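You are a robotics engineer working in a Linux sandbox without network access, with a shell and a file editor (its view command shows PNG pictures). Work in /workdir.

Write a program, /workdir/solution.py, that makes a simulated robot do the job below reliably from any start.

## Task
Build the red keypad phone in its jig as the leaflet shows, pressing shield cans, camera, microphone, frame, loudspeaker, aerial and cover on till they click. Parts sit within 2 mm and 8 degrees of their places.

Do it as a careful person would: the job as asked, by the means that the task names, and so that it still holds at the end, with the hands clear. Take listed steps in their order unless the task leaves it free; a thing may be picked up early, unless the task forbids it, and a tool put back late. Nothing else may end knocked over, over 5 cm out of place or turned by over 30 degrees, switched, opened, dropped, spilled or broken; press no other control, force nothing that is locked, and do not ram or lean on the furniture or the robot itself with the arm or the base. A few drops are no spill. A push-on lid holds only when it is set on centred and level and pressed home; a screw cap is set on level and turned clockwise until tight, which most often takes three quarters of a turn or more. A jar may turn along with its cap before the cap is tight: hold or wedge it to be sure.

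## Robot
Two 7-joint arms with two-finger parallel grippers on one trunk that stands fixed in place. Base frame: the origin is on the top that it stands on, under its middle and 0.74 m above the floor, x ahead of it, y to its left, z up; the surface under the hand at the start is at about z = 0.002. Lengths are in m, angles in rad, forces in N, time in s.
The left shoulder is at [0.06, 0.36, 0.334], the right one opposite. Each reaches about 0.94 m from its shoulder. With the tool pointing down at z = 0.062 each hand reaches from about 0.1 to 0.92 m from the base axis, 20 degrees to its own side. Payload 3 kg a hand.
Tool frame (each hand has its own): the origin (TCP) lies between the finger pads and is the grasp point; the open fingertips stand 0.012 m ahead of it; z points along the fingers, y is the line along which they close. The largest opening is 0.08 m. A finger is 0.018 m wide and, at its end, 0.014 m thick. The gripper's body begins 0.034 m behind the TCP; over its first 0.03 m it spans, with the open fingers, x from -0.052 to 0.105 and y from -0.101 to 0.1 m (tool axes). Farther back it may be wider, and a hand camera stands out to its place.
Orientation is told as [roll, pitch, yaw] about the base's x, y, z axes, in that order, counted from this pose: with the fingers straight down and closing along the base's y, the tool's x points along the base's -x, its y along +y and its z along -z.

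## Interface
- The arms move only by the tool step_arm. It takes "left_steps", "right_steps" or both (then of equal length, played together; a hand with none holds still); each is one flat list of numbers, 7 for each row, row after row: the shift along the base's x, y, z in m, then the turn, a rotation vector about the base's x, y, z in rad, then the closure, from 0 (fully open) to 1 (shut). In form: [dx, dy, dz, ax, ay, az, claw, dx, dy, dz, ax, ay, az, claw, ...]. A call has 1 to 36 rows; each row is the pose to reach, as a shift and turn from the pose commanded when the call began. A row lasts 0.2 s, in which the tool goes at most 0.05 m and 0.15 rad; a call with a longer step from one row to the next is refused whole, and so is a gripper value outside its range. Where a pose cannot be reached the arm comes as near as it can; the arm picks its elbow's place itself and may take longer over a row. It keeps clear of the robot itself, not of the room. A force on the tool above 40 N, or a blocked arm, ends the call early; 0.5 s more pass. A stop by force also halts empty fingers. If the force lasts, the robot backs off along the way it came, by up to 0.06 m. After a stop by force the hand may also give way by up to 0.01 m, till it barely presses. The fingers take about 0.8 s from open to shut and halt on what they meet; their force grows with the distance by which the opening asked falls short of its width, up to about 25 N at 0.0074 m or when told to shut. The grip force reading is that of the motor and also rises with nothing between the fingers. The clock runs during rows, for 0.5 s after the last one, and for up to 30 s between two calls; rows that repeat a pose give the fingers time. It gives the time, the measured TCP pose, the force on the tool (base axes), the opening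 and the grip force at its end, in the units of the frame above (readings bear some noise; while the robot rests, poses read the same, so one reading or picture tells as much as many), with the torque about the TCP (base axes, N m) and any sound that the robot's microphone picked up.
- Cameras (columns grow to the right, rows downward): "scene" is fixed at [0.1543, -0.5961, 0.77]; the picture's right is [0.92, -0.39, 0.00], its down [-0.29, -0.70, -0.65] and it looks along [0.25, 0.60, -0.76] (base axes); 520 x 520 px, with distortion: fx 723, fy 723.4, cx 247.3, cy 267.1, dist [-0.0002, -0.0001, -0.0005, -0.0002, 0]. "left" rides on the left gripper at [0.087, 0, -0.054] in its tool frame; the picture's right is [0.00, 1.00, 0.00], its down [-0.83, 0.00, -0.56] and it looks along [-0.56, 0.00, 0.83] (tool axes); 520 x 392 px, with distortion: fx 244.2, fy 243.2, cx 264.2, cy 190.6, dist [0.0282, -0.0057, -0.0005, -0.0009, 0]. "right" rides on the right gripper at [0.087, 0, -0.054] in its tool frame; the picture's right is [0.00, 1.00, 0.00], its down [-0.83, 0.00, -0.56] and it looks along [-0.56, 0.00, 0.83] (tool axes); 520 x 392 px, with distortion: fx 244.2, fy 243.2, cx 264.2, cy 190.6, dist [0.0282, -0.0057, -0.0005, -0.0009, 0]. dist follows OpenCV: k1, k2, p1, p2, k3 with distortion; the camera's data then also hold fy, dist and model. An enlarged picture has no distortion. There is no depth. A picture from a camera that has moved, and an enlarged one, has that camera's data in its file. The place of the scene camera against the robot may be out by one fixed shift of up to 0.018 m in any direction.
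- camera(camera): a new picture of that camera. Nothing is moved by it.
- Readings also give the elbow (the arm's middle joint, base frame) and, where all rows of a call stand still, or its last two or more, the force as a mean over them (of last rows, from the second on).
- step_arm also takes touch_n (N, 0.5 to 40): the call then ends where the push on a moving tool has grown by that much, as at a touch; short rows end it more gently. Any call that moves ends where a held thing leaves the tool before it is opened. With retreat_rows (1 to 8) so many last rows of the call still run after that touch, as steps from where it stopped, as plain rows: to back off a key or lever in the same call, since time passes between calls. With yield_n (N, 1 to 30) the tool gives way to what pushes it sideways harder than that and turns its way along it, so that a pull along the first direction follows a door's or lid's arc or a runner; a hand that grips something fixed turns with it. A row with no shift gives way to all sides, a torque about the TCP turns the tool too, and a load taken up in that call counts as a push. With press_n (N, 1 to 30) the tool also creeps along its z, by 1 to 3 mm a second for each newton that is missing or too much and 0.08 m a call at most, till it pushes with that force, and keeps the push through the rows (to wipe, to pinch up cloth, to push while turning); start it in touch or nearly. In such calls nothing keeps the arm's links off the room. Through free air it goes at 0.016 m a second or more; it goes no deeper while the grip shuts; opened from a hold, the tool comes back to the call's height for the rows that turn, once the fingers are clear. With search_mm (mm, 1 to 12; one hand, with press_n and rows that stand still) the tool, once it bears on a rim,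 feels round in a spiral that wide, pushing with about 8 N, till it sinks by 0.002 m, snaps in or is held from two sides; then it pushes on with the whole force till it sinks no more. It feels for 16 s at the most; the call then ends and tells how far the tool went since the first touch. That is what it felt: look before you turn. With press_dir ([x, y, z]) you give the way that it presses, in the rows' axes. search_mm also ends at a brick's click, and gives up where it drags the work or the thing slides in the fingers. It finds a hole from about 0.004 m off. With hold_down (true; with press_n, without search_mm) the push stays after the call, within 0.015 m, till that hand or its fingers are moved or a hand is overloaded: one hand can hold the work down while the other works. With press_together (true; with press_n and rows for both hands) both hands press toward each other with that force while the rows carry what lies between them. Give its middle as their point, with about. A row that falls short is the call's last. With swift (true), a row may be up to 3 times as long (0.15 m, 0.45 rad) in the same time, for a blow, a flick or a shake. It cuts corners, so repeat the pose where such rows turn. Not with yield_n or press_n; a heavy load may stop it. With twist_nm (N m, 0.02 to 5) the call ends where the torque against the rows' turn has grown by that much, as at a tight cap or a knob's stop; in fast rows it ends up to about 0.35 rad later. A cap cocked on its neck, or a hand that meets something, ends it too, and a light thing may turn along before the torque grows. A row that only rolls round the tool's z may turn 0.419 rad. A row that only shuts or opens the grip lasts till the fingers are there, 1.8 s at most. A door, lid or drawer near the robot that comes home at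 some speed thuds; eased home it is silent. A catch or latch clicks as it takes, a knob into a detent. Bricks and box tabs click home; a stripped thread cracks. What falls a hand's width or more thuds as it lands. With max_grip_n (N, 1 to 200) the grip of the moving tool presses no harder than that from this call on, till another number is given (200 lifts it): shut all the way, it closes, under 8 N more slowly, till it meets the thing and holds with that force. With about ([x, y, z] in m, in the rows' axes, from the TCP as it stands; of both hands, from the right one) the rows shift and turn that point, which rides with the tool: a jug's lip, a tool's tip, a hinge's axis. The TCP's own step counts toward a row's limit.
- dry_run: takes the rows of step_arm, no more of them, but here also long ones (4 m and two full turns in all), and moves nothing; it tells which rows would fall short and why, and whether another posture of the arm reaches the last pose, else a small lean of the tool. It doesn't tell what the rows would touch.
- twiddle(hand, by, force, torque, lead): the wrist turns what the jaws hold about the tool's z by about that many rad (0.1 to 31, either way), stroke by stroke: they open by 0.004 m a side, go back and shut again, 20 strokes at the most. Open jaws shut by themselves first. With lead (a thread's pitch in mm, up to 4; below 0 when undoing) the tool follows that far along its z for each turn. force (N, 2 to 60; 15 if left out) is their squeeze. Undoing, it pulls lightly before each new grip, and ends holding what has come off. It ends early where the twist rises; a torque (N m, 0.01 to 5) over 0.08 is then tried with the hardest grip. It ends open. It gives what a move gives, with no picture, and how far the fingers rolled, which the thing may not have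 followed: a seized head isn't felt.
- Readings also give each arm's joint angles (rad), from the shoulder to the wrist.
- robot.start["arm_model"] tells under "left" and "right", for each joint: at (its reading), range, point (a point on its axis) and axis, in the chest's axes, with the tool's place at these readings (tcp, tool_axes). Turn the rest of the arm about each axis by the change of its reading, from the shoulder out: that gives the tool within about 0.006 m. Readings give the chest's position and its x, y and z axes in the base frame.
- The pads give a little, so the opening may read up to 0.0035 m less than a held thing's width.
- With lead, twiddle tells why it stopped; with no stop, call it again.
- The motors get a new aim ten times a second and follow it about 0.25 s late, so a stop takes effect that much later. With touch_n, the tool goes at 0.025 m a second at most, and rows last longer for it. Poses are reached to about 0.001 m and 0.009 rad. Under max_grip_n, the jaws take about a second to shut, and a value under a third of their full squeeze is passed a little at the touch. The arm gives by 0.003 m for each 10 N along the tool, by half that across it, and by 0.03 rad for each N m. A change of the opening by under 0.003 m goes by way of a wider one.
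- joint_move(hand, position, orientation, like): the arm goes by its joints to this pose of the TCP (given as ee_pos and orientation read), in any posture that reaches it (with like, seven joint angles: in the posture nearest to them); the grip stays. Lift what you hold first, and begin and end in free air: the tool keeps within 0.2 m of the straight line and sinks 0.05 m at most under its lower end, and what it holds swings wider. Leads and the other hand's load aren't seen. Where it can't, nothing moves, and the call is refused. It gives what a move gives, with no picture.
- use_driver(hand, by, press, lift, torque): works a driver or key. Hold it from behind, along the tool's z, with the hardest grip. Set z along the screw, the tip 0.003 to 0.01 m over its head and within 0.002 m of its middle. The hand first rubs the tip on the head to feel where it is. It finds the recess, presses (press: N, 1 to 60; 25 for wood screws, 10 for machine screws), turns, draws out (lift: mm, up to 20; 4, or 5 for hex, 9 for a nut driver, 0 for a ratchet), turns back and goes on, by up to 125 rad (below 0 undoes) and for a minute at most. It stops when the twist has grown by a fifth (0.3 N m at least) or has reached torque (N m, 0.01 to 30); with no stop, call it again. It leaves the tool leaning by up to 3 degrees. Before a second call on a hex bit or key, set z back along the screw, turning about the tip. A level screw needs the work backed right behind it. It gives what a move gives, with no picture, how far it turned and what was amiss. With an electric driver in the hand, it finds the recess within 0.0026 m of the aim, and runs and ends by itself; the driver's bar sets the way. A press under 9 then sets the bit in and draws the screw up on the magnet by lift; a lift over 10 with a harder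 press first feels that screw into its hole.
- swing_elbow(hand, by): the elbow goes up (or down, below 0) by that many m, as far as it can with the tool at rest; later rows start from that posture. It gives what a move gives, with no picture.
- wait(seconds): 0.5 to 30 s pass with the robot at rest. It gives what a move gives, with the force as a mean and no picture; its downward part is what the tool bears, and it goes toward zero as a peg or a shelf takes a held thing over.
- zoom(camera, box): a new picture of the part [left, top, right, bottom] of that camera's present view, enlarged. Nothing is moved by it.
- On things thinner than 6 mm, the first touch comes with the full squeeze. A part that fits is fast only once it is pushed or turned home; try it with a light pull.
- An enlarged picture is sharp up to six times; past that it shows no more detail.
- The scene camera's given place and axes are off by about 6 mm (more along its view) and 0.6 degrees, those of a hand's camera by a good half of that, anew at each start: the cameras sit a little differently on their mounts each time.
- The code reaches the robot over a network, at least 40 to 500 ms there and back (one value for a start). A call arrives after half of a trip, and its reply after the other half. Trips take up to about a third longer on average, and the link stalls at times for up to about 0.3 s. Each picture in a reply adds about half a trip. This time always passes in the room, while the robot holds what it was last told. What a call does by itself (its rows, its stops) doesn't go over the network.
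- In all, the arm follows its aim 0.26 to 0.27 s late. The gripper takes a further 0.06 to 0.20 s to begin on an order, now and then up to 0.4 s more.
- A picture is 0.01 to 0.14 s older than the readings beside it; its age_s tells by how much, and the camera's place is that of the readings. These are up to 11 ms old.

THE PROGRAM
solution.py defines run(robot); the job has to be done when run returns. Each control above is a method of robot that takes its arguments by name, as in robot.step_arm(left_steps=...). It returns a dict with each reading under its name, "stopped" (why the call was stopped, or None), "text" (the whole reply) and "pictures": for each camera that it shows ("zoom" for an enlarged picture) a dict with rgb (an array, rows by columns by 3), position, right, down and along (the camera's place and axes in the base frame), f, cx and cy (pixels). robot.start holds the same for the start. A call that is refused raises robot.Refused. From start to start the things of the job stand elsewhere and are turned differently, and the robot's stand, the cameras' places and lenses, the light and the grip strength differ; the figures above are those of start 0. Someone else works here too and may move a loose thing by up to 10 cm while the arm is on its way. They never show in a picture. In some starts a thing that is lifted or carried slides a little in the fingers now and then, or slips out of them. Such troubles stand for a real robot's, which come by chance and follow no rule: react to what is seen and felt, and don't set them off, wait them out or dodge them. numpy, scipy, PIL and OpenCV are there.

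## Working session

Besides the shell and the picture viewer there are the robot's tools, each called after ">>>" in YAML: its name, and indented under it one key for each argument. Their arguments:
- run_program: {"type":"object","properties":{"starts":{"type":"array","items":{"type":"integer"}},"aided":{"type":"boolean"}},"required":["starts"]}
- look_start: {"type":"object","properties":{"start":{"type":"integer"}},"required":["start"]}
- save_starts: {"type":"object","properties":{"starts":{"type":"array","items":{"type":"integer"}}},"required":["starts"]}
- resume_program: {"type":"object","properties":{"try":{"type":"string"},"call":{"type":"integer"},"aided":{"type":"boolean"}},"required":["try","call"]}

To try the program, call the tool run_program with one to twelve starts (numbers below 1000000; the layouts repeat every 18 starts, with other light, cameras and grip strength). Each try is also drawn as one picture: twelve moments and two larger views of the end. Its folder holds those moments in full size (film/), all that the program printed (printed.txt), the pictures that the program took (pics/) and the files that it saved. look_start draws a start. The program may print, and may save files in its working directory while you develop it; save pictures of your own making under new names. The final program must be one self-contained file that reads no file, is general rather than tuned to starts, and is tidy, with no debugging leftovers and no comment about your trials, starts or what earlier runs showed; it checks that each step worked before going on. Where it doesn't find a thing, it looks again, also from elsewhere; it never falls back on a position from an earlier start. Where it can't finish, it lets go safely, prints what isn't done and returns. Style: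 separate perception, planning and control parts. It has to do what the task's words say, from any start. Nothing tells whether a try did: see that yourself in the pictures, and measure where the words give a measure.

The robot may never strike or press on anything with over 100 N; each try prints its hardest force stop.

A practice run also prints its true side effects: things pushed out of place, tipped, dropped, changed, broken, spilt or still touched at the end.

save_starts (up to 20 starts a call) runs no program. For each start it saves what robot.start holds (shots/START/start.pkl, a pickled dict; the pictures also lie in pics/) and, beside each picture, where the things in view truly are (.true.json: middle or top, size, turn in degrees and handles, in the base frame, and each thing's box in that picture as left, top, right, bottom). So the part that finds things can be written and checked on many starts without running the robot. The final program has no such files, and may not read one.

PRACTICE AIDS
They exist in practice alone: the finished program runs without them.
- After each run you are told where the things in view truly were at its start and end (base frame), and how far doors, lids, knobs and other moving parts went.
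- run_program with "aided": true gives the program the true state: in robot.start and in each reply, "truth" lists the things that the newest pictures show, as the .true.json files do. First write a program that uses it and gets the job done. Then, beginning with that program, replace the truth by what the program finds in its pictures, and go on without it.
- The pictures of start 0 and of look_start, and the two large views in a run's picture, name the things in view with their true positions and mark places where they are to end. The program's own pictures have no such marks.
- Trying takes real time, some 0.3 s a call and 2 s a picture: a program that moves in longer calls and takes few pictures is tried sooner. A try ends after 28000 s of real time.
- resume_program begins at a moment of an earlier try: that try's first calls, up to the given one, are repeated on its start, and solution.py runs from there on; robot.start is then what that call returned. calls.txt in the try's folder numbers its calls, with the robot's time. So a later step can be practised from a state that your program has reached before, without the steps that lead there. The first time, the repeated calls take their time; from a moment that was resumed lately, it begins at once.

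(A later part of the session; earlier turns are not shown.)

```bash
cd /workdir; cat src/g_hand.py src/b_parts.py
```

```text
# ======================================================================================
# Control
# ======================================================================================

MOST_ROWS = 36
BLOCKED = 6.0  # newtons against the fingers where they should be free


class Trouble(Exception):
    """A step did not work; the job looks again and tries anew."""


class Refusal(Trouble):
    """The robot has not carried out a call."""


class Link:
    """Makes the calls to the robot, and keeps the latest readings and what was heard."""

    def __init__(self, robot):
        self.robot, self.reply, self.sounds = robot, robot.start, set()

    def call(self, control, **arguments):
        try:
            reply = getattr(self.robot, control)(**arguments)
        except self.robot.Refused as refusal:
            raise Refusal(f"{control} was refused: {refusal}") from None
        self.sounds.update(sound.strip() for sound in (reply.get("heard") or "").split(","))
        if "clock" in reply and "left_ee_pos" in reply:
            self.reply = reply
        return reply

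    def has_heard(self, sound):
        """Whether the sound has come since this was last asked."""
        heard = sound in self.sounds
        self.sounds.discard(sound)
        return heard


class Hand:
    """One arm with its gripper and camera."""

    def __init__(self, side, link, room):
        self.side, self.link = side, link
        chest = np.eye(4)
        chest[:3, :3] = Rotation.from_matrix(np.array(link.reply["chest axes"]).T).as_matrix()
        chest[:3, 3] = 1000 * np.array(link.reply["chest position"])
        scene_camera = 1000 * np.array(link.reply["pictures"]["scene"]["position"])
        self.planner = Planner(Kinematics(link.reply["arm_model"][side], chest), room, chest[:3, 3], scene_camera)
        self.eye = Eye()
        self.asked_opening = FULL_OPENING
        self.reluctance = 0.0  # to use this hand rather than the other
        self.swaying = False

    def reading(self, name):
        return np.array(self.link.reply[f"{self.side}_{name}"])

    @property
    def joints(self):
        return self.reading("joint angles")

    @property
    def tool(self):
        turn = Rotation.from_euler("xyz", self.reading("orientation")).as_rotvec()
        return pose(1000 * self.reading("ee_pos"), turn) @ FINGERS_DOWN

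    @property
    def yaw(self):
        return yaw_of(self.tool @ FINGERS_DOWN)

    @property
    def opening(self):
        return 1000 * float(self.reading("width"))

    @property
    def push(self):
        return float(self.reading("contact_force")[2])

    def rows(self, shifts, openings=None, yaws=0.0, **options):
        """Runs rows of shifts and turns from the present pose. Tells why it stopped, if it did."""
        openings = np.broadcast_to(self.asked_opening if openings is None else openings, len(shifts))
        turns = np.outer(np.broadcast_to(yaws, len(shifts)), UP)
        rows = np.c_[np.array(shifts) / 1000, turns, np.clip(1 - openings / FULL_OPENING, 0, 1)]
        self.asked_opening = openings[-1]
        return self.link.call("step_arm", **{f"{self.side}_steps": rows.ravel().tolist()}, **options)["stopped"]

    def shift(self, shift, pace=45.0, **options):
        """Moves in a straight line, by about the pace in each row."""
        count = min(int(np.linalg.norm(shift) / pace) + 1, MOST_ROWS)
        return self.rows(np.arange(1, count + 1)[:, None] / count * np.array(shift), **options)

    def set_opening(self, opening, rows=1):
        if abs(opening - self.asked_opening) > 0.5:
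            self.rows(np.zeros((rows, 3)), np.linspace(self.opening, min(opening, FULL_OPENING), rows + 1)[1:])

    def move_joints(self, T, like):
        """One even turn of the joints. False if the robot refuses it."""
        orientation = Rotation.from_matrix((T @ FINGERS_DOWN)[:3, :3]).as_euler("xyz")
        try:
            reply = self.link.call("joint_move", hand=self.side, position=(T[:3, 3] / 1000).tolist(),
                                   orientation=orientation.tolist(), like=np.array(like).tolist())
        except Refusal:
            log("refused")
            return False
        if reply["stopped"]:
            raise Trouble(reply["stopped"])
        return True

    def move_near(self, T):
        """A short move that keeps the arm's posture."""
        self.swaying = False
        if not self.move_joints(T, self.joints):
            stopped = self.shift(T[:3, 3] - self.tool[:3, 3], pace=5)
            if stopped:
                raise Trouble(stopped)
            if np.linalg.norm(T[:3, 3] - self.tool[:3, 3]) > 2.5:
                self.give_up(T)

    def give_up(self, *poses):
        self.planner.missed += poses
        raise Trouble(f"the {self.side} hand does not get there")

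    def rise(self):
        if self.tool[2, 3] < self.planner.floor - 1.5:
            self.move_near(at_height(self.tool, self.planner.floor))

    def follow(self, goal, T=None, splits=3):
        """Turns the joints evenly to the goal, where the tool is at T. What is refused whole is tried in halves."""
        if self.move_joints(self.planner.kinematics.forward(goal)[2][0] if T is None else T, goal):
            return True
        if not splits:
            self.planner.shun(goal)
        return splits and self.follow((self.joints + goal) / 2, None, splits - 1) and self.follow(goal, T, splits - 1)

    def go(self, *poses, then=()):
        """Travels to the first pose, in a posture from which the others can be reached."""
        if np.abs(poses[0] - self.tool)[:3, :3].max() < 0.1 and np.linalg.norm(poses[0][:3, 3] - self.tool[:3, 3]) < 2:
            return
        self.rise()
        self.swaying = True
        for _ in range(4):
            way = self.planner.way_to(self.joints, poses, then)
            if way is None and not self.back_out(poses):
                break
            if way and all(self.travel(q, poses[0] if q is way[-1] else None) for q in way):
                return
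        self.give_up(*poses)

    def travel(self, goal, T):
        before = self.joints
        arrived = self.follow(goal, T)
        if np.abs(self.joints - before).max() > 0.05:
            self.planner.visited = [before, *self.planner.visited[:30]]
        return arrived

    def back_out(self, poses):
        """Where no way leads on to poses that can be reached, an empty hand goes a step back along the way it came."""
        planner = self.planner
        if len(planner.load) or not planner.visited or np.isinf(planner.effort(poses)):
            return False
        log("   back out")
        return self.follow(planner.visited.pop(0))

    def settle(self, T, sideways, upward):
        """Comes down to a near pose, anew until the arm lands within the tolerances. False if it meets something."""
        for attempt in range(7):
            self.move_near(raised(T, 2.5))
            if self.push < BLOCKED:
                self.move_near(T)
            if self.push >= BLOCKED:
                return False
            within = np.array([sideways, sideways, upward]) + 0.03 * attempt
            if np.all(np.abs(self.tool - T)[:3, 3] < within + 0.2) and np.all(np.abs(self.steady_tool() - T)[:3, 3] < within):
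                return True
        if np.abs(self.tool - T)[:3, 3].max() > 1.3:
            self.give_up(T)
        return True

    def steady_tool(self):
        return self.zoom(PICTURE / 2, 6).tool

    def holds(self, width, squeeze):
        return width - squeeze + 0.7 < self.opening < width + 2.5 and self.reading("grasp_force") > 1.5

    def let_go(self):
        """Whatever went before: sets down what the fingers hold, and rises."""
        if len(self.planner.load) and self.reading("grasp_force") > 1.5:
            self.shift((0, 0, TIP - self.tool[2, 3]), pace=4, touch_n=3)
        self.planner.carry()
        if self.tool[2, 3] < TRAVEL_HEIGHT - 6:
            self.set_opening(min(self.opening + 4, FULL_OPENING))
            self.shift((0, 0, TRAVEL_HEIGHT - self.tool[2, 3]), pace=10)

    def press(self, most):
        """Presses down in small steps until the force is reached or a click is heard. Tells whether one was."""
        self.link.call("wait", seconds=0.5)
        idle = self.push
        for _ in range(20):
            self.rows([(0, 0, -0.45), (0, 0, -0.9), (0, 0, -0.9), (0, 0, -0.9)])
            log("    press z %.2f F %.1f" % (self.tool[2, 3] - TIP, self.push - idle))
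            if self.link.has_heard("snap"):
                return True
            if self.push - idle > most - 2:
                break
        return False

    def touch_down(self, force):
        """Sinks till the fingertips bear on what lies under them."""
        self.rows(np.zeros((8, 3)), press_n=force, press_dir=[0, 0, -1])
        log("    touch z %.2f F %.1f" % (self.tool[2, 3] - TIP, self.push))

    def drag(self, shift, turn, wiggle=0.0):
        """Bears lightly on what lies under the fingers, moves and turns with it, and lifts off."""
        self.touch_down(2)
        shares, angles = np.r_[np.linspace(0, 1, 22), np.ones(MOST_ROWS - 22)], np.linspace(0, 2 * np.pi, 10)
        shifts = np.outer(shares, shift)
        shifts[22:32, :2] += wiggle * np.c_[np.cos(angles), np.sin(angles)]
        self.rows(shifts, yaws=turn * shares**1.5, press_n=2, press_dir=[0, 0, -1])
        log("    drag z %.2f F %.1f" % (self.tool[2, 3] - TIP, self.push))
        self.shift((0, 0, 8), pace=4)

    def zoom(self, middle, power):
        if self.swaying:
            self.link.call("wait", seconds=0.5)
            self.swaying = False
        half = PICTURE / 2 / power
        middle = np.clip(middle, half, PICTURE - half)
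        box = np.clip(np.r_[middle - half, middle + half], 0, np.tile(PICTURE, 2))
        picture = self.link.call("zoom", camera=self.side, box=box.tolist())["pictures"]["zoom"]
        if power == 1:
            self.eye.balance(picture["rgb"])
        return View(picture, self.eye, self.eye.tool_pose(picture, self.tool), self.opening)

    def look(self, point, radius):
        """A picture of a ball round the point."""
        local = apply(inverse(self.tool @ self.eye.mount), point)
        middle = PICTURE / 2 + NOMINAL_FOCAL * local[:2] / local[2]
        return self.zoom(middle, np.clip(PICTURE[1] / 2 * local[2] / NOMINAL_FOCAL / (radius + 0.03 * local[2]), 1.05, 6))

    def overview(self):
        """The whole picture, and four enlarged ones that cover the bench below."""
        return self.zoom(PICTURE / 2, 1), [self.zoom(np.array(middle), 2.6)
                                           for middle in itertools.product((166, 358), (76, 218))]


class Arms:
    """Both hands. One works while the other waits out of the way."""

    def __init__(self, link, room):
        self.hands = [Hand(side, link, room) for side in ("left", "right")]
        self.unfit, self.parking, self.working = [], {}, None

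    def other(self, hand):
        return self.hands[hand is self.hands[0]]

    def choose_parking(self, work):
        for hand in self.hands:
            hand.planner.other = NOBODY
            self.parking[hand] = parking(hand, work)

    def free(self):
        """The hands, for planning as if each had the other one parked."""
        for hand in self.hands:
            other = self.other(hand)
            hand.planner.other = other.planner.body(self.parking[other][1])
        return self.hands

    def park(self, hand):
        other, T = self.other(hand), self.parking[hand][0]
        hand.planner.other = other.planner.body(other.joints)
        if np.linalg.norm(T[:3, 3] - hand.tool[:3, 3]) > 20:
            hand.go(T)

    def use(self, hand):
        other = self.other(hand)
        self.park(other)
        hand.planner.other = other.planner.body(other.joints)
        self.working = hand
        hand.reluctance, other.reluctance = 0.0, 1.5 + 20 * (other in self.unfit)
        return hand


# ======================================================================================
# The build, in the leaflet's order
# ======================================================================================

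TABLE_TOP, MAT_TOP, TRAY_TOP = 0.0, 2.0, 6.0
CLICK_RISE = 1.5  # a part lies this much higher before it has clicked
ACROSS, ALONG = 0, 1  # the part's axis along which the fingers close


@dataclass
class Grip:
    axis: int
    tip: float  # height of the fingertips over the part's underside
    shifts: tuple = (0,)  # of the fingers along the gripped sides
    squeeze: float = 3.0


@dataclass
class Press:
    spot: tuple  # on the part
    axis: int
    force: float  # the most that it bears, in newtons


@dataclass(eq=False)
class Thing:
    name: str
    model: Model
    rest: float = MAT_TOP  # the usual height of its underside
    pose: np.ndarray = None
    leads: list = field(default_factory=list)  # further places where it may be
    hauled: bool = False

    @property
    def place(self):
        return self.pose


@dataclass(eq=False)
class Part(Thing):
    host: Thing = None
    seat: tuple = None  # in the host's frame
    grips: list = None
    press: Press = None
    tray: Thing = None
    placed: bool = False  # let go at its place
    clicked: bool = False
    fitted: bool = False  # seen to be home
    presses: int = 0  # since it was last set down
    nudges: int = 0
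    misses: int = 0  # looks in a row that did not show it clearly
    doubts: int = 0  # such looks at the place where it is now thought to be
    failed_grasps: list = field(default_factory=list)

    @property
    def place(self):
        """Where it belongs."""
        fitted = isinstance(self.host, Part) and self.host.fitted
        return levelled(self.host.pose if fitted else self.host.place) @ flat(*self.seat)

    @property
    def mouth(self):
        """Where it is let go."""
        return raised(self.place, CLICK_RISE - 0.7 if self.press else 0)


def phone_kit():
    """The jig, the two trays and the parts."""
    jig = Thing("jig", jig_model())
    wide, small = Thing("wide tray", tray_model(236)), Thing("small tray", tray_model(186))
    parts = []

    def add(name, model, tray, host, seat, grips, press=None, on_stand=13.1):
        parts.append(Part(name, model, on_stand if tray else MAT_TOP, host=host, seat=seat, grips=grips, press=press, tray=tray))
        return parts[-1]

    spread = (0, -15, 15, -30, 30)
    shell = add("front shell", shell_model(), None, jig, (0, 0, 10), [Grip(ACROSS, 1.5, spread)])
    add("earpiece", earpiece_model(), small, shell, (0, 54.3, 1.7), [Grip(ACROSS, 0.6, (-4.8, 4.8))])
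    add("display", display_model(), wide, shell, (0, 17.1, 1.9), [Grip(ALONG, 0.7), Grip(ACROSS, 0.5)])
    add("keypad", keypad_model(), wide, shell, (0, -38.5, 0.2), [Grip(ACROSS, 2.7), Grip(ALONG, 2.7)])
    board = add("circuit board", board_model(), wide, shell, (0, 0, 5.0), [Grip(ACROSS, -0.5, spread[:3])])
    add("small shield can", can_model(15, 13, 2.6), small, board, (13.5, 29, 1.1),
        [Grip(ALONG, 0.4), Grip(ACROSS, 0.4)], Press((0, 0, 2.4), ALONG, 14), on_stand=11.3)
    add("large shield can", can_model(24, 20, 2.6), None, board, (-9, 29, 1.1),
        [Grip(ALONG, 0.5, (0, -5, 5)), Grip(ACROSS, 0.5, (0, -5, 5))], Press((0, 0, 2.4), ALONG, 14))
    add("microphone", microphone_model(), small, board, (14, -53, 1.1),
        [Grip(ACROSS, 0, (5, -5)), Grip(ALONG, 0, (5, -5))], Press((0, 0, 2.3), ACROSS, 12))
    add("camera", camera_model(), small, board, (0, 50, 1.1),
        [Grip(ACROSS, 1), Grip(ALONG, 1)], Press((0, 0, 5.7), ACROSS, 12))
    frame = add("inner frame", frame_model(), None, board, (0, 0, 1.1),
                [Grip(ACROSS, 2.5, spread)], Press((0, -1, 3.8), ACROSS, 18))
    add("aerial", aerial_model(), small, frame, (0, -54.7, 3.8),
        [Grip(ALONG, 1.6), Grip(ACROSS, 1.6)], Press((0, 0, 4.1), ACROSS, 5))
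    add("vibration motor", motor_model(), small, frame, (14.7, 20, 3.8), [Grip(ALONG, 0.4)])
    add("loudspeaker", loudspeaker_model(), small, frame, (-8, 26, 3.8),
        [Grip(ALONG, 1.6), Grip(ACROSS, 1.6)], Press((0, 0, 5.3), ALONG, 10))
    add("SIM card", sim_model(), small, frame, (0, -22, 2.6),
        [Grip(ALONG, -1.2, squeeze=2), Grip(ACROSS, -3, squeeze=2)])
    add("torch", torch_model(), small, frame, (15, 54, 3.8), [Grip(ACROSS, 2.8), Grip(ALONG, 2.8)])
    add("earphone jack", jack_model(), small, frame, (-15.4, 52.4, 3.8), [Grip(ACROSS, 2.5), Grip(ALONG, 2.5)])
    add("battery", battery_model(), None, frame, (0, -19.1, 3.8), [Grip(ACROSS, 3.3), Grip(ALONG, 3.3)])
    add("back cover", cover_model(), None, shell, (0, 0, 7.5),
        [Grip(ACROSS, 4, spread)], Press((0, 0, 10.7), ALONG, 25))
    return jig, [wide, small], parts
```

```bash
cd /workdir; cat src/d_survey.py src/d_find.py
```

```text
# ======================================================================================
# Perception: the bench
# ======================================================================================

TALLEST, LEAFLET_SLOPE = 275.0, 1.38


def is_marking(model, T, view, others):
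    """Whether what looks like the thing at T has rather the colours that another one bears there."""
    points = apply(T, model.face_points)
    seen = view.sample(view.project(points)[None], 1.0)[0]
    own = colour_match(seen, model.colours[model.face_owners]).mean()
    for other, place in others:
        labels = other.label_at(apply(inverse(place), points))
        if other.radius > model.radius and np.mean(colour_match(seen, other.colours[labels]) * other.known[labels]) > own + 0.05:
            return True
    return False


def sightings(model, sheets, rest, enough=0.6, others=()):
    """The places where the pictures may show the thing, as (score, pose), the likeliest first."""
    found = []
    for sheet in list(sheets):
        for match, T in sheet.search(model, rest, 3):
            views = [view for view in sheet.views if view.sees(model.rim(T)).mean() > 0.1]
            if views and match > 0.25:
                result = fit(model, T, views, 1.5 + model.radius / 20)
                found.append((match * result.score / (1 + 2 * is_marking(model, result.pose, views[0], others)), result.pose))
        if any(score > enough for score, _ in found):
            sheets.insert(0, sheets.pop(sheets.index(sheet)))
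            break
    return sorted(found, key=lambda sighting: -sighting[0])


def apart(A, B):
    return np.linalg.norm(A[:2, 3] - B[:2, 3])


def is_low(rgb):
    """Nothing tall on the bench is blue or green."""
    return is_green(rgb) | ((rgb[..., 2] > 1.6 * rgb[..., 0]) & (rgb[..., 2] > 60))


def beyond(model, T, points):
    """How far the points lie outside the thing's outline, seen from above; negative inside."""
    local = (points[..., :2] - T[:2, 3]) @ levelled(T)[:2, :2]
    return np.max(np.abs(local) - model.size[:2] / 2, axis=-1)


def covers(model, T, points, margin=0.0):
    return beyond(model, T, points) < margin


def top_of(model, T):
    return T[2, 3] + model.size[2] + model.radius * np.sin(tilt_of(T))


class Ground:
    """Where the mats lie, where they are bare, and what stands tall on them."""

    CELL = 2.5
    CORNER = np.array([0.0, -1000.0])
    SHAPE = (400, 800)

    def __init__(self, views):
        self.views = views
        xy = np.moveaxis(np.indices(self.SHAPE), 0, -1) * self.CELL + self.CORNER
        self.points = np.dstack([xy, np.full(self.SHAPE, MAT_TOP)])
        self.blue, self.green = (self._large_areas(test) for test in (is_blue, is_green))
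        self.blue_mat, self.green_mat = self._hull(self.blue), self._hull(self.green)

    def _large_areas(self, test):
        seen = np.any([view.shows(test, self.points) for view in self.views], axis=0)
        labels, _ = label(binary_opening(seen, iterations=2))
        return (labels > 0) & (np.bincount(labels.ravel())[labels] * self.CELL**2 > 9000)

    def _hull(self, cells):
        hull = np.zeros(self.SHAPE, np.uint8)
        if cells.any():
            cv2.fillConvexPoly(hull, cv2.convexHull(np.int32(np.argwhere(cells)[:, ::-1])), 1)
        return hull > 0

    def cell_of(self, points):
        cells = np.round((points[..., :2] - self.CORNER) / self.CELL).astype(int)
        return tuple(np.moveaxis(np.clip(cells, 0, np.array(self.SHAPE) - 1), -1, 0))

    def height_at(self, points):
        cells = self.cell_of(points)
        return MAT_TOP * (self.blue_mat[cells] | self.green_mat[cells])

    def tall_things(self, flat_things, where):
        """Heights at the points of all that hides the mats and is not known to be flat."""
        blue_zone, green_zone = (np.maximum.accumulate(mat, axis=0) for mat in (self.blue_mat, self.green_mat))
        green_zone = np.maximum.accumulate(green_zone[:, ::-1], axis=1)[:, ::-1]
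        hidden = (blue_zone | green_zone) & ~self.blue & ~self.green
        for model, T in flat_things:
            hidden &= ~covers(model, T, self.points, 6)
        hidden = binary_opening(hidden, iterations=4)
        ahead = np.cumsum(hidden, axis=0)
        depth = (ahead - np.maximum.accumulate(ahead * ~hidden, axis=0)) * self.CELL
        limit = np.where(blue_zone, np.minimum(LEAFLET_SLOPE * depth, TALLEST), TALLEST * hidden)
        heights = limit[self.cell_of(where)]
        for z in np.arange(TALLEST, 20, -15):
            points = np.dstack([where, np.full(heights.shape, z)])
            past = [view.shows(is_low, points) for view in self.views]
            heights[np.any(past, axis=0) & (heights > z)] = z
        return heights


class Bench:
    """What is known of the things on the bench."""

    def __init__(self):
        self.jig, self.trays, self.parts = phone_kit()
        self.ground = None
        self.stands = []  # the pedestals that the parts have left

    def loose(self):
        return [part for part in self.parts if not part.fitted]

    def things(self, but=()):
        known = [thing for thing in [self.jig, *self.trays, *self.parts] if thing.pose is not None]
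        return [(thing.model, thing.pose) for thing in known if thing not in but] + self.stands

    def neighbours(self, part, T):
        """The other parts that may hide some of this one at T."""
        return [(other.model, other.pose) for other in self.parts if other is not part and other.pose is not None
                and apart(other.pose, T) < other.model.radius + part.model.radius + 8]

    def find_jig(self, sheets):
        leads = sightings(self.jig.model, sheets, MAT_TOP)
        if leads and leads[0][0] > 0.4:
            self.jig.pose = self.jig.model.turned_to(leads[0][1], -np.pi / 2)
        return self.jig.pose is not None

    def find_part(self, part, sheets, least):
        """Takes the best sighting that is at least this good. Of poses that look alike, it keeps the part's own."""
        leads = [T for score, T in sightings(part.model, sheets, part.rest, others=self.things(but=[part])) if score > least]
        if leads:
            yaw = -np.pi / 2 if part.pose is None else yaw_of(part.pose)
            part.leads = [T for i, T in enumerate(leads) if all(apart(T, before) > 12 for before in leads[:i])][:4]
            part.leads = [part.model.turned_to(T, yaw) for T in part.leads]
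            part.pose = part.leads.pop(0)
        return bool(leads)

    def find_trays(self, sheets):
        for tray in self.trays:
            own = [part.pose[:3, 3] for part in self.loose() if part.tray is tray and part.pose is not None]
            leads = [(score * covers(tray.model, T, np.reshape(own, (-1, 3)), -8).sum(), T)
                     for score, T in sightings(tray.model, sheets, MAT_TOP, enough=1.0)]
            score, T = max(leads, key=lambda lead: lead[0], default=(0, None))
            if score > 0.2 * max(len(own), 1):
                tray.pose = tray.model.turned_to(T, -np.pi / 2)

    def take_stock(self, sheets):
        for part in self.parts:
            self.find_part(part, sheets, 0.25)
        self.find_trays(sheets)
        for part in self.parts:
            if part.pose is not None and part.tray and part.tray.pose is not None:
                part.pose = part.model.turned_to(part.pose, yaw_of(part.tray.pose))

    @staticmethod
    def stands_on_tray(part):
        tray = part.tray
        return (tray is not None and tray.pose is not None and abs(part.pose[2, 3] - part.rest) < 2
                and covers(tray.model, tray.pose, part.pose[:3, 3]))

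    def move_with_load(self, carrier, T):
        """Notes that a tray or the jig has gone to T, and with it all that lies on it."""
        def moved_on(place):
            return T @ inverse(carrier.pose) @ place if covers(carrier.model, carrier.pose, place[:3, 3]) else place

        self.stands = [(model, moved_on(place)) for model, place in self.stands]
        for part in self.parts:
            part.pose = None if part.pose is None else moved_on(part.pose)
        carrier.pose = T

    def blocker(self, part):
        """A loose part that lies on this one or on the jig."""
        for other in self.loose():
            if other is not part and other.pose is not None and other.model.radius < 40:
                rim = other.model.rim(other.pose)
                on_part = other.model.radius < part.model.radius and covers(part.model, part.pose, rim, 3).any()
                if on_part or covers(self.jig.model, self.jig.pose, rim, -1).any():
                    return other
        return None

    def measure_hosts(self, part, looks):
        """Fits the parts that carry others anew, as they shift a little under each press."""
        if part.model.radius > 60:
            align(self.jig.model, self.jig.pose, looks, self.neighbours(self.jig, self.jig.pose) + [(part.model, part.place)])
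            return
        part.host.pose = align(part.host.model, part.host.pose, looks, self.neighbours(part.host, part.host.pose))
        log("   host", part.host.name, desc(inverse(self.jig.pose) @ part.host.pose))
        for other in self.parts:
            if other.fitted and other.model.radius < 60:
                other.pose = other.place
            elif other.fitted and other is not part.host and any(guest.host is other for guest in self.loose()):
                result = fit(other.model, other.pose, [views[-1] for views in looks], 1.0, LEVEL, self.neighbours(other, other.pose))
                log("   host", other.name, desc(inverse(self.jig.pose) @ result.pose), "sup %.2f vis %.2f" % (result.support, result.visible))
                if result.support > 0.5 and result.visible > 0.08:
                    other.pose = between(other.pose, result.pose, 0.6)

    def drop(self, part):
        """Takes a part that was lost in the air to lie on what is under it."""
        T = levelled(part.pose)
        part.pose = at_height(T, np.median(self.heights_under(part, T)))

    def heights_under(self, part, T):
        return depths_in(self.things(but=[part]), self.ground, part.model.rim(T) * [1, 1, 0])


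def misfit(part):
    """How far the part's outline lies from its place: sideways, and upward."""
    T = part.model.turned_to(part.pose, yaw_of(part.place))
    off = part.model.rim(T) - part.model.rim(part.place)
    return np.linalg.norm(off.mean(0)[:2]) + part.model.radius * abs(wrap(yaw_of(T) - yaw_of(part.place))) / 2, off[:, 2].max()


def lies_in_place(part):
    """Whether the part is in its pocket, or, if it has yet to click, in the pocket's mouth."""
    sideways, up = misfit(part)
    slack = 0.25 * min(part.nudges, 2)
    return sideways < 1.7 and up < CLICK_RISE + 1.4 if part.press else max(sideways, up) < 1.2 + slack


def lies_near_place(part):
    sideways, up = misfit(part)
    return sideways < 3.5 and up < 5


# ======================================================================================
# Perception: searching for a model anywhere in the pictures from one camera place
# ======================================================================================


class Sheet:
    """The pictures from one camera place, laid out on a level plane. Rows run along y, columns along x."""

    PLANE = 10.0
    DIRECTIONS = 8

    def __init__(self, views, middle, half_size, cell):
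        self.views, self.cell, self.eye = views, cell, views[0].camera[:3, 3]
        self.corner = np.array(middle[:2]) - half_size
        size = np.ceil(2 * np.broadcast_to(half_size, 2) / cell / 8).astype(int) * 8
        self.image, self.valid = np.zeros((*size[::-1], 3), np.float32), np.zeros(size[::-1], bool)
        corners = np.float32([(0, 0), (size[0], 0), size, (0, size[1])]) / 4 + np.float32(size) * 3 / 8
        coarse = self.ground(np.moveaxis(np.mgrid[3.5:size[1]:8, 3.5:size[0]:8][::-1], 0, -1))
        for view in views:
            seen = np.kron(view.sees(coarse, margin=6), np.ones((8, 8), bool))
            warp = cv2.getPerspectiveTransform(corners, np.float32(view.project(self.ground(corners))))
            self.image[seen] = cv2.warpPerspective(view.image, warp, tuple(map(int, size)), borderMode=cv2.BORDER_REPLICATE,
                                                   flags=cv2.INTER_LINEAR | cv2.WARP_INVERSE_MAP)[seen]
            self.valid |= seen
        self.levels = {}

    def ground(self, cells):
        xy = self.corner + cells * self.cell
        return np.concatenate([xy, np.full((*xy.shape[:-1], 1), self.PLANE)], axis=-1)

    def level(self, shrink):
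        """The sheet at a coarser scale, and per direction how clear an edge lies at or next to each cell."""
        if shrink not in self.levels:
            image = cv2.resize(self.image, None, fx=1 / shrink, fy=1 / shrink, interpolation=cv2.INTER_AREA)
            valid = cv2.erode(np.uint8(self.valid[::shrink, ::shrink]), np.ones((3, 3)))
            gx, gy = (cv2.Sobel(image, cv2.CV_32F, k, 1 - k, scale=1 / 8) for k in (1, 0))
            xx, xy, yy = ((a * b).sum(-1) for a, b in ((gx, gx), (gx, gy), (gy, gy)))
            edges = []
            for angle in np.arange(self.DIRECTIONS) * 2 * np.pi / self.DIRECTIONS:
                along = (xx - yy) * np.float32(np.cos(angle)) + 2 * xy * np.float32(np.sin(angle))
                edge = np.maximum(along / (xx + yy + 0.045**2), 0) * valid
                edges.append(np.uint8(40 * edge + 60 * cv2.dilate(edge, np.ones((3, 3)))))
            self.levels[shrink] = image, valid, edges
        return self.levels[shrink]

    def maps(self, model, cells_per_radius):
        """The scale that suits the model, and at that scale the maps of edges and of the model's colours."""
        shrink = int(np.clip(2 ** np.round(np.log2(model.radius / cells_per_radius / self.cell)), 1, 8))
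        image, valid, edges = self.level(shrink)
        return shrink, edges, [np.uint8(100 * colour_match(image, shade) * valid) for shade in model.template[3]]

    def direction(self, normals):
        angles = np.arctan2(normals[..., 1], normals[..., 0])
        return np.round(angles / np.pi * self.DIRECTIONS).astype(int) % self.DIRECTIONS

    def search(self, model, rest, count):
        """The likeliest level poses of a thing whose underside is at about the height rest, with their scores."""
        shrink, edges, faces = self.maps(model, 22)
        rows, columns = edges[0].shape
        top = rest + model.patches[0].z
        scale = (self.eye[2] - self.PLANE) / (self.eye[2] - top) / self.cell / shrink
        pad = int(model.radius * scale) + 2
        edges, faces = ([np.pad(m, pad).astype(np.uint16) for m in maps] for maps in (edges, faces))
        points, normals, spots, _, shade_of = model.template

        def total(maps, which, offsets):
            sums = np.zeros((rows, columns), np.uint16)
            for k, (x, y) in zip(which, np.round(offsets[:, :2] * scale).astype(int) + pad):
                sums += maps[k][y:y + rows, x:x + columns]
            return sums.astype(np.float32) / (100 * len(which))

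        period = 2 * np.pi / model.symmetry if model.symmetry else 1e-3
        best, yaws = np.zeros((2, rows, columns), np.float32)
        for yaw in np.linspace(0, period, int(period * model.radius * scale / 2.2) + 1, endpoint=False):
            turn = flat(0, 0, 0, yaw)
            score = total(edges, self.direction(apply(turn, normals)), apply(turn, points))
            score *= total(faces, shade_of, apply(turn, spots))
            yaws[score > best] = yaw
            np.maximum(best, score, out=best)
        found = []
        for _ in range(count):
            row, column = np.unravel_index(best.argmax(), best.shape)
            ray = self.ground(np.array([column, row]) * shrink + (shrink - 1) / 2) - self.eye
            middle = self.eye + ray * (top - self.eye[2]) / ray[2]
            found.append((float(best[row, column]), flat(*middle[:2], rest, yaws[row, column])))
            cv2.circle(best, (int(column), int(row)), int(0.6 * model.radius * scale) + 1, 0, -1)
        return found

    def rate(self, model, maps, turns, places):
        """Scores for many poses, given as rotation matrices (n, 3, 3) and positions (n, 3)."""
        shrink, edges, faces = maps
        points, normals, spots, _, shade_of = model.template

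        def cells(local):
            rays = local @ turns.transpose(0, 2, 1) + (places - self.eye)[:, None]
            xy = self.eye[:2] + rays[..., :2] * (self.PLANE - self.eye[2]) / rays[..., 2:]
            return ((xy - self.corner) / self.cell + 0.5) / shrink

        def mean(layers, which, at):
            at = np.clip(at.astype(int), 0, np.array(layers[0].shape[::-1]) - 1)
            return np.array(layers)[which, at[..., 1], at[..., 0]].mean(1) / 100

        at = cells(points)
        along = cells(points + np.cross(UP, normals)) - at
        return mean(edges, self.direction(along[..., ::-1] * [1, -1]), at) * mean(faces, shade_of, cells(spots))


def close_sheet(view, model, T, spare):
    """A sheet of one picture, round a thing at T."""
    eye = view.camera[:3, 3]
    stretch = (eye[2] - Sheet.PLANE) / (eye[2] - T[2, 3] - model.size[2])
    return Sheet([view], eye + stretch * (T[:3, 3] - eye), stretch * (model.radius + spare), model.radius / 44)


def hunt(model, T, views, cover=()):
    """The pose of a thing that may lie aslant near T, by trying many poses and narrowing down on the best."""
    random = np.random.default_rng(0)
    sheets = [close_sheet(view, model, T, 25) for view in views]
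    ray = T[:3, 3] - sheets[0].eye
    spread = np.array([1.0, 1.0, 6.0, 0.35, 0.35, 0.15])
    guesses = random.normal(0, spread, (6000, 6)) + [0, 0, 3, 0, 0, 0]
    for detail, rounds in ((11, (0.4, 0.3, 0.2)), (22, (0.15, 0.1, 0.06))):
        maps = [sheet.maps(model, detail) for sheet in sheets]
        for share in rounds:
            turns = Rotation.from_rotvec(guesses[:, 3:]).as_matrix() @ T[:3, :3]
            places = T[:3, 3] + guesses[:, :3] + guesses[:, 2:3] * [*ray[:2] / ray[2], 0]
            places += model.size[2] * (T[:3, 2] - turns[:, :, 2])
            score = np.prod([sheet.rate(model, m, turns, places) for sheet, m in zip(sheets, maps)], axis=0)
            best = np.argsort(-score)[:150]
            guesses = np.vstack([guesses[best], np.repeat(guesses[best], 12, 0) + random.normal(0, share * spread, (1800, 6))])
    fits = []
    for i in best[::25]:
        start = pose(places[i])
        start[:3, :3] = turns[i]
        fits.append(fit(model, fit(model, start, views, 1.0, FREE, cover).pose, views, 0.7, FREE, cover))
    return max(fits, key=lambda f: f.score)


def corner_likeness(model, T, view):
    """How well the corners show the thing's colour; it tells which way a cut corner points."""
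    body = model.patches[0]
    pixels = view.project(apply(T, np.c_[0.92 * body.outline, np.full(len(body.outline), body.z)]))
    return float(colour_match(view.sample(pixels[None])[0], model.colours[0]).mean())


def measure(model, T, views, cover=()):
    """The pose of a thing near T from two pictures, the steeper one first."""
    result = resolve(model, T, views, cover)
    if model.symmetry == 1 and model.radius < 20:
        turned = fit(model, result.pose @ flat(0, 0, 0, np.pi), views, 0.7, FREE, cover)
        result = max(result, turned, key=lambda f: f.support + corner_likeness(model, f.pose, views[0]))
    if result.support < 0.65 and model.radius < 20:
        result = max(result, resolve(model, T @ flat(0, 0, 0, np.pi / 2), views, cover), key=lambda f: f.score)
    if result.support < 0.65:
        result = max(result, hunt(model, T, views, cover), key=lambda f: f.score)
    return result


def laid_flat(model, T, views, levels, cover=()):
    """A pose that is level but for noise, fitted as level, and on one of the levels if it is near that."""
    if tilt_of(T) > max(0.025, 0.7 / model.radius):
        return T
    T = fit(model, levelled(T), views, 0.7, UPRIGHT, cover).pose
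    rise = min(np.array(levels) - T[2, 3], key=abs)
    return fit(model, along_sight(T, views[-1], rise), views[-1:], 0.7, LEVEL, cover).pose if abs(rise) < 1 else T


def align(model, T, looks, cover):
    """Fits a thing of known height in the last picture of two looks, and shifts the looks till they agree on it."""
    fits = [fit(model, T, views[-1:], 1.5, LEVEL, cover) for views in looks]
    if any(result.support < 0.5 or result.visible < 0.08 for result in fits):
        return T
    agreed = between(fits[0].pose, fits[1].pose, 0.65)
    for result, views in zip(fits, looks):
        for view in views:
            view.tool = agreed @ inverse(result.pose) @ view.tool
    return agreed


def measure_held(model, view, held):
    """Fits a part in the fingers, in the tool's frame. As they close it may ride up, but hardly across."""
    freedom = np.array([0.2, 1, 3, 0.1, 0.1, 0.3]) if model.radius < 25 else np.array([3, 3, 3, 0.05, 0.05, 0.1])
    fits = []
    for rise, reach in ((0, 1.5), (-1.5, 1.5), (1.5, 1.5), (0, 4)):
        fits.append(fit(model, view.tool @ pose((0, 0, rise)) @ held, [view], reach, freedom, axes=view.tool))
        if fits[-1].support > 0.7:
            break
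    best = max(fits, key=lambda f: f.support)
    return replace(best, pose=inverse(view.tool) @ best.pose)
```

```bash
cd /workdir; cat src/f_task.py
```

```text
# ======================================================================================
# Planning: grasps
# ======================================================================================

FULL_OPENING, HALF_FINGER = 80.2, 8.9
SPARE = 5.0  # by which the open fingers are wider than the part
NEAR_BASE = 162.0  # nearer than this to an arm's base, a part is hard to grip
RAKE_RUN_UP = 22.0  # the hand comes in low from this far out, as an arm's base widens higher up
HAUL = 32.0  # how far a tray may be drawn out


def finger_points(narrow, wide):
    """The undersides of both fingertips, over a range of openings, in the tool's frame."""
    x = np.linspace(-HALF_FINGER, HALF_FINGER, 19)
    y = np.arange(narrow / 2, wide / 2 + 14.2, 0.7)
    x, y = (grid.ravel() for grid in np.meshgrid(x, np.r_[-y, y]))
    return np.c_[x, y, np.full(len(x), TIP)]


def depths_in(things, ground, points):
    """How deep the points lie under the top of the things or the ground; negative where they are clear."""
    depths = ground.height_at(points) - points[:, 2]
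    for model, T in things:
        if np.linalg.norm(T[:2, 3] - points[0, :2]) < model.radius + 130:
            local = apply(inverse(T), points)
            depths = np.maximum(depths, model.height_at(local) - local[:, 2])
    return depths


def depth_in(things, ground, points):
    return depths_in(things, ground, points).max()


def backed(T, distance):
    return shifted(T, -distance * T[:3, 2])


def hover(T, height=TRAVEL_HEIGHT):
    return at_height(backed(T, 10), max(height, T[2, 3] + 8))


def carrying_height(things, points, tools):
    """The height of the TCP at which the points, in the frame of each of the tool poses, pass over all things."""
    top = max(top_of(model, T) for model, T in things)
    return max(top, 18) + 5 - min((points @ T[2, :3]).min() for T in tools)


def turned_about(point, turn):
    return pose(point) @ pose(turn=turn) @ pose(-np.array(point))


def leaned(T, lean, inset=2.0):
    """The tool's pose T, leaned so that a point near the fingertips' lower corner takes the place of their middle.

    A positive lean lifts the camera; a negative one draws the back of the hand away.
    """
    return T @ pose((0, 0, TIP), (0, lean, 0)) @ pose((np.clip(lean / 0.3, -1, 1) * (HALF_FINGER - inset), 0, -TIP))


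@dataclass
class Grasp:
    grip: Grip
    width: float
    opening: float
    turn: float  # by which a symmetric part is taken round
    hold: np.ndarray  # the tool's pose on the turned part, once that is in the fingers
    skew: np.ndarray  # from there to the tool's pose while the fingers close
    cost: float
    hand: object = None
    onward: tuple = ()  # the tool poses over and at the goal
    grounded: bool = False  # the part is so thin that the fingertips must touch what it lies on

    @property
    def squeeze(self):
        """By how much the opening asked for falls short of the width; the fingers are never told to shut."""
        return min(self.grip.squeeze, self.width - 4.3)

    def tool_at(self, T):
        return T @ flat(0, 0, 0, self.turn) @ self.hold @ self.skew


def tool_on(grip, shift, tip, flip):
    """The tool's pose square on a part, with the fingertips at the height tip."""
    if grip.axis == ACROSS:
        return tool_down(0, shift, tip + TIP, flip + np.pi / 2)
    return tool_down(shift, 0, tip + TIP, flip)


def fitting_grasps(part):
    """The ways to hold a part for fitting it. Skewed ones keep the hand's body off a thing beside the part."""
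    symmetry = part.model.symmetry or 8
    for (rank, grip), step, flip in itertools.product(enumerate(part.grips), range(symmetry), (0, np.pi)):
        width, turn = part.model.size[grip.axis], 2 * np.pi * step / symmetry
        for shift in grip.shifts:
            hold = tool_on(grip, shift, grip.tip, flip)
            dislike = (abs(shift) - abs(grip.shifts[0])) / 10 + 3 * rank + 5 * bool(step and part.tray)
            yield Grasp(grip, width, width + SPARE, turn, hold, np.eye(4), dislike)
            yield Grasp(grip, width, width + SPARE / 2, turn, hold, np.eye(4), dislike + 3)
            for side, roll in itertools.product((-1, 1), (0, 0.05, 0.1)) if part.model.radius > 60 else ():
                skew = turned_about((0, 0, TIP), (side * roll, 0, 0)) @ pose((0, side * (37.5 - width / 2), 0))
                yield Grasp(grip, width, FULL_OPENING, turn, hold, skew, dislike + 2 + 20 * roll)
        hold = leaned(tool_on(grip, 0, grip.tip, flip), -0.3)
        yield Grasp(grip, width, width + SPARE, turn, hold, np.eye(4), 3 * rank + 5 * bool(step and part.tray) + 4)


def leaning_grasps(part):
    """Further ways, for a part that lies aslant or out of easy reach. They only serve to lay it on the mat."""
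    for grip, flip in itertools.product(part.grips, (0, np.pi)):
        width, length = part.model.size[[grip.axis, 1 - grip.axis]]
        x, y, z = -(part.pose @ tool_on(grip, 0, 0, flip))[2, :3]
        roll, pitch = -np.arcsin(y), np.arctan2(x, z)  # these would set the tool upright
        leans = np.r_[np.radians([0, -15, 15, -26, 30, -34, 44, 48, 52]), [pitch, pitch / 2] if abs(pitch) > 0.04 else []]
        shifts = (0, -length / 3, length / 3) if length > 15 or tilt_of(part.pose) > 0.04 else (0,)
        for shift, lean, share in itertools.product(shifts, leans, (0, 0.5, 1) if abs(roll) > 0.04 else (0,)):
            hold = leaned(tool_on(grip, shift, min(part.model.size[2] - 4.5, 1), flip), lean)
            dislike = 1 + 4 * abs(lean - pitch) + 12 * abs(share * roll) + abs(shift) / 5
            yield Grasp(grip, width, width + SPARE + 1, 0.0, hold, turned_about((0, 0, TIP), (share * roll, 0, 0)), dislike)


def pad_contact(model, axis, tool):
    """The area of the pad that meets less of the part; the tool's pose is in the part's frame."""
    length, height = model.size[1 - axis], model.patches[0].z
    sides = np.mgrid[-1:1:2j, -length / 2 + 0.25:length / 2:0.5, 0.1:height:0.2].reshape(3, 2, -1).T
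    sides[..., 0] *= model.size[axis] / 2
    x, _, z = apply(inverse(tool), sides[..., [axis, 1 - axis, 2]]).T
    return 0.1 * np.sum((np.abs(x) < HALF_FINGER) & (z < TIP) & (z > -5.3), axis=1).min()


def make_room(part, grasp, T, things, ground):
    """Raises the grasp until the fingers clear all round the part at T. Tells how much of a full hold is left."""
    tool = grasp.tool_at(T)
    depth = depth_in(things, ground, apply(tool, finger_points(grasp.width, grasp.opening + 1)))
    grasp.grounded = part.model.patches[0].z < 2 and depth > -0.3
    lift = depth - 0.1 if grasp.grounded else max(0, depth + 0.3)
    ample = min(part.model.size[1 - grasp.grip.axis], 14) * min(part.model.patches[0].z, 2.2)
    full = np.clip(pad_contact(part.model, grasp.grip.axis, grasp.hold @ grasp.skew), 0.7 * ample, ample)
    grasp.hold = raised(grasp.hold, lift / T[2, 2])
    share = min(1, pad_contact(part.model, grasp.grip.axis, grasp.hold @ grasp.skew) / full)
    grasp.cost += 0.3 * lift + 10 * (1 - share)
    grasp.cost += sum(4 for failed in part.failed_grasps if np.abs(failed - tool)[:3, :3].max() < 0.2)
    return share


def release_pose(part, grasp, held, T, things, ground):
    """Where the tool lets go of a part that is to lie at T; held is the part's pose in the tool's frame."""
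    exact = T @ inverse(held)
    turn = rotvec(exact @ inverse(levelled_tool(exact)))
    lean = tilt_of(grasp.hold @ FINGERS_DOWN)
    limit = max(0.35, lean - 0.3) if part.model.radius > 20 or lean > 0.1 else 0.0
    tool = pose(turn=turn * min(1, limit / (np.linalg.norm(turn) + 1e-9))) @ levelled_tool(exact)
    tool = shifted(tool, T[:3, 3] - (tool @ held)[:3, 3])
    outline = part.model.patches[0].outline
    sag = T[2, 3] - apply(tool @ held, np.c_[outline, 0 * outline[:, 0]])[:, 2].min()
    depth = depth_in(things, ground, apply(tool, finger_points(grasp.width, grasp.width + SPARE)))
    return raised(tool, max(depth, sag - 0.5) + 0.5)


def best_grasp(part, start, goal, hands, things, ground, leaning=False):
    """The cheapest grasp that takes the part from start to goal; None if there is none. The goal may be None."""
    best, bound = None, 30.0
    grasps = [*fitting_grasps(part), *(leaning_grasps(part) if leaning else ())]
    grasps = [grasp for grasp in grasps if make_room(part, grasp, start, things, ground) > (0.2 if leaning else 0.65)]
    for grasp in sorted(grasps, key=lambda grasp: grasp.cost):
        if grasp.cost >= bound:
            break
        tool = grasp.tool_at(start)
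        if goal is not None:
            release = release_pose(part, grasp, inverse(grasp.hold), goal, things, ground)
            grasp.onward = hover(release), release
            grasp.cost += 0.6 * ((release @ inverse(grasp.hold))[2, 3] - goal[2, 3])
        for hand in hands:
            cost = grasp.cost + hand.reluctance
            cost += hand.planner.effort([hover(tool), tool], grasp.onward) if cost < bound else 0
            if cost < bound:
                best, bound = replace(grasp, hand=hand, cost=cost), cost
    return best


def roomier_place(part, things, ground):
    """The nearest pose to which a hemmed-in part can be slid so that the fingers get round it; None if there is none."""
    things = [(model, T) for model, T in things if apart(T, part.pose) < model.radius + part.model.radius + 50]
    foot = part.model.rim(flat(0, 0, 0.8))
    steps = np.mgrid[-24:25:1.5, -24:25:1.5, -1.6:1.61:0.1].reshape(3, -1).T
    steps = steps[np.argsort(np.linalg.norm(steps * [1, 1, 10], axis=1))]
    for spare in (SPARE + 6, SPARE + 1.5):
        fingers = [apply(tool_on(grip, 0, max(grip.tip, 0.8), 0), finger_points(width, width + spare)[::2])
                   for grip in part.grips for width in [part.model.size[grip.axis]]]
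        for x, y, turn in steps:
            T = levelled(part.pose) @ flat(x, y, 0, turn)
            if (all(depth_in(things, ground, apply(between(levelled(part.pose), T, share), foot)) < 0 for share in (1, 0.5))
                    and any(depth_in(things, ground, apply(T, points)) < 0 for points in fingers)):
                return T
    return None


def fingertip_on(hands, spot, axis):
    """A hand and its way to just over a spot, for setting the shut fingers on it side by side along the axis."""
    options = []
    for hand, flip, lean in itertools.product(hands, (0, np.pi), (0, -0.3)):
        yaw = flip + (np.pi / 2 if axis == ACROSS else 0)
        cost = hand.reluctance + abs(wrap(yaw_of(spot) + yaw - hand.yaw)) / 3 - 12 * lean
        T = leaned(spot @ tool_down(0, 0, TIP + 1.2, yaw), lean, inset=0)
        options.append((cost, hand, hover(T), T))
    return cheapest(options)


def from_base(hands, T):
    """The level way to T from the nearest arm's base."""
    return min(((T[:3, 3] - hand.planner.kinematics.shoulder) * [1, 1, 0] for hand in hands), key=np.linalg.norm)


def drift(part, aim, along):
    """The way that a part goes when a finger pushes it along a line through the aim: square to the side that is met."""
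    model = part.model
    met = np.argmin(unit((model.rim(part.pose) - aim) * [1, 1, 0]) @ along)
    return -part.pose[:3, :3] @ model.normals[model.owners == 0][met]


def raking(part, hands, things, ground):
    """For a part that lies too near an arm's base: a hand, and its way to set one of the open fingers beside the part.

    Closing the fingers then pushes the part away from the base.
    """
    middle, foot = part.pose[:3, 3], part.model.rim(raised(part.pose, 0.8))
    sweep, options = finger_points(part.model.size[:2].max(), FULL_OPENING)[::3], []
    away = unit(from_base(hands, part.pose))
    for turn, outward in itertools.product(np.radians(range(-72, 73, 12)), (0, 2, 4)):
        aim, along = middle + outward * away, apply(flat(0, 0, 0, turn), away)
        way, spot = drift(part, aim, along), aim + along * (((foot - aim) @ along).min() - 2)
        if way @ away > 0 and all(depth_in(things, ground, foot + gone * unit(way + along)) < 0 for gone in (10, 20, 32)):
            for side, lean in itertools.product((-1, 1), (0, -0.3, 0.6, 0.8, 0.86)):
                T = tool_down(*spot + (TIP + 1.5) * UP, np.arctan2(along[1], along[0]) - side * np.pi / 2)
                T = leaned(T, lean, inset=0) @ pose((0, side * FULL_OPENING / 2, 0))
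                outside = shifted(T, RAKE_RUN_UP * away + 3 * UP)
                if all(depth_in(things, ground, apply(there, sweep)) < -1 for there in (T, outside)):
                    cost = abs(lean) + 3 * abs(turn) - 3 * way @ along + outward
                    options += [(cost + hand.reluctance, hand, hover(outside), outside, T) for hand in hands]
    return cheapest(options)


def hauling(tray, stands, away, hands, things, ground):
    """For drawing a tray away from an arm's base by one of its empty pedestals: a hand with its way there, and the shift."""
    rim = tray.model.rim(raised(tray.pose, -3))
    others = [(model, T) for model, T in things if not covers(tray.model, tray.pose, T[:3, 3], -10)]
    for turn in (0, 0.4, -0.4, 0.8, -0.8):
        shift = HAUL * apply(flat(0, 0, 0, turn), away)
        if all(depth_in(others, ground, rim + share * shift) < 0 and hands[0].planner.is_open(rim + share * shift)
               for share in (0.6, 1.2)):
            grips = [at_height(T @ tool_down(0, 0, 0, yaw), TRAY_TOP + 2 + TIP) for _, T in stands for yaw in np.arange(4) * np.pi / 2]
            return cheapest([(hand.reluctance + apart(T, tray.pose) / 20, hand, hover(T), T) for T in grips for hand in hands
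                             if hand.planner.effort([shifted(T, shift)]) < 15]), shift
    return None, None


def free_places(part, near, things, ground, room):
    """Poses on the bare blue mat with room for the part and the fingers, the nearest first."""
    bare = ground.blue_mat & (room.distance(ground.points) > 15)
    for model, T in things:
        bare &= ~covers(model, T, ground.points, 3)
    half = part.model.size[:2] / 2 + np.where(part.model.size[:2] < 80, 22, 4)
    patch = np.mgrid[-1:1:13j, -1:1:13j, 0:1].reshape(3, -1).T * [*half, 0]
    spots = ground.points[::6, ::6][bare[::6, ::6]]
    for spot in spots[np.argsort(np.linalg.norm(spots - near[:3, 3], axis=1))]:
        for turn in (0, np.pi / 2, -np.pi / 2, np.pi):
            T = flat(*spot, yaw_of(near) + turn)
            if bare[ground.cell_of(apply(T, patch))].all():
                yield T


# ======================================================================================
# Planning: where to look from, and where to wait
# ======================================================================================

STATION_HEIGHT = 340.0
STATIONS = [(130, -30), (130, 250), (-70, 250), (-70, -310), (130, -310), (-70, -30)]  # from the jig's middle


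def camera_at(position, yaw, pitch=0.0):
    T = flat(0, 0, 0, yaw) @ pose(turn=(0, pitch, 0)) @ FINGERS_DOWN
    return shifted(T, position - apply(T, NOMINAL_MOUNT[:3, 3]))


def cheapest(options):
    """Of (cost, hand, tool poses...) options, the hand and poses that are best once the arm's effort is added."""
    best, bound = None, np.inf
    for cost, hand, *poses in sorted(options, key=lambda option: option[0]):
        if cost < bound:
            cost += hand.planner.effort(poses)
            if cost < bound:
                best, bound = (hand, *poses), cost
    return best


def station(hands, x, y):
    """A hand and its pose for a wide look down on the spot."""
    options = []
    for hand, dx, yaw in itertools.product(hands, (0, 30, -40), (0, -0.45, 0.45)):
        T = camera_at(np.array([x + dx, y, STATION_HEIGHT]), yaw, 0.42)
        far = np.linalg.norm(T[:2, 3] - hand.planner.kinematics.shoulder[:2])
        options.append((abs(dx) / 30 + 2 * abs(yaw) + min(hand.reluctance, 1) + far / 300, hand, T))
    return cheapest(options)


def vantage(hand, point, yaw, height, slant, unlike=None):
    """A pose from which the camera sees the point from about this height and angle to the vertical.

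    The line of sight differs from that of the view named unlike.
    """
    options = []
    for turn, lower, tip, pitch, aside in itertools.product(
            (0, -0.5, 0.5, -1, 1, -1.6, 1.6, -2.3, 2.3, np.pi), (0, 0.2, -0.3), (0, -0.2, 0.25), (0, 0.3, 0.55, -0.2),
            (0, -0.55, 0.55) if slant < 0.4 else (0,)):
        sight = apply(flat(0, 0, 0, yaw + turn), (-np.tan(slant + tip), aside, 1))
        T = camera_at(point + height * (1 - lower) * sight, yaw + turn, pitch)
        if (T[2, 3] > TRAVEL_HEIGHT - 1 and 0.1 < slant + tip + pitch < 1.05
                and (unlike is None or unit(sight) @ unit(unlike.camera[:3, 3] - point) < 0.93)):
            options.append((2 * abs(turn) + 8 * (abs(lower) + abs(tip) + abs(pitch) + abs(aside)), hand, T))
    best = cheapest(options)


def calibration_poses(hand, jig):
    """Near and far looks at the jig from many sides."""
    towards = jig.pose[:3, 3] - hand.planner.kinematics.shoulder
    poses = []
    for i, turn in enumerate(np.linspace(-2.5, 2.5, 11)):
        yaw = np.arctan2(towards[1], towards[0]) + turn
        for height, slant in [(205, 0.17), (115, 0.65)][::1 if i % 2 else -1] + [(150, 0.85)]:
            back = np.array([np.cos(yaw), np.sin(yaw), 0]) * np.tan(slant)
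            T = camera_at(jig.pose[:3, 3] + height * (UP - back), yaw)
            if hand.planner.effort([T]) < 7.5:
                poses.append(T)
                break
    return poses


def parking(hand, work):
    """A pose and a posture to wait in, which leave the other arm room over the place of work."""
    planner, options = hand.planner, []
    x, y, _ = planner.kinematics.shoulder
    column = np.array([[(*work, z, 60) for z in (100, 200, 300)]])
    for angle, height in itertools.product(np.radians([60, 45, 30, 15, 0, -15]), (430, 600)):
        T = tool_down(x + 320 * np.cos(angle), y + np.sign(y) * 320 * np.sin(angle), height, np.sign(y) * angle)
        q, cost = planner.postures(T)
        if len(q):
            crowding = np.maximum(120 - gaps(planner.body(q[cost.argmin()])[0][:, None], column), 0).sum()
            options.append((cost.min() - 2 * angle + height / 500 + crowding / 30, T, q[cost.argmin()]))
    return min(options, key=lambda option: option[0])[1:]
```

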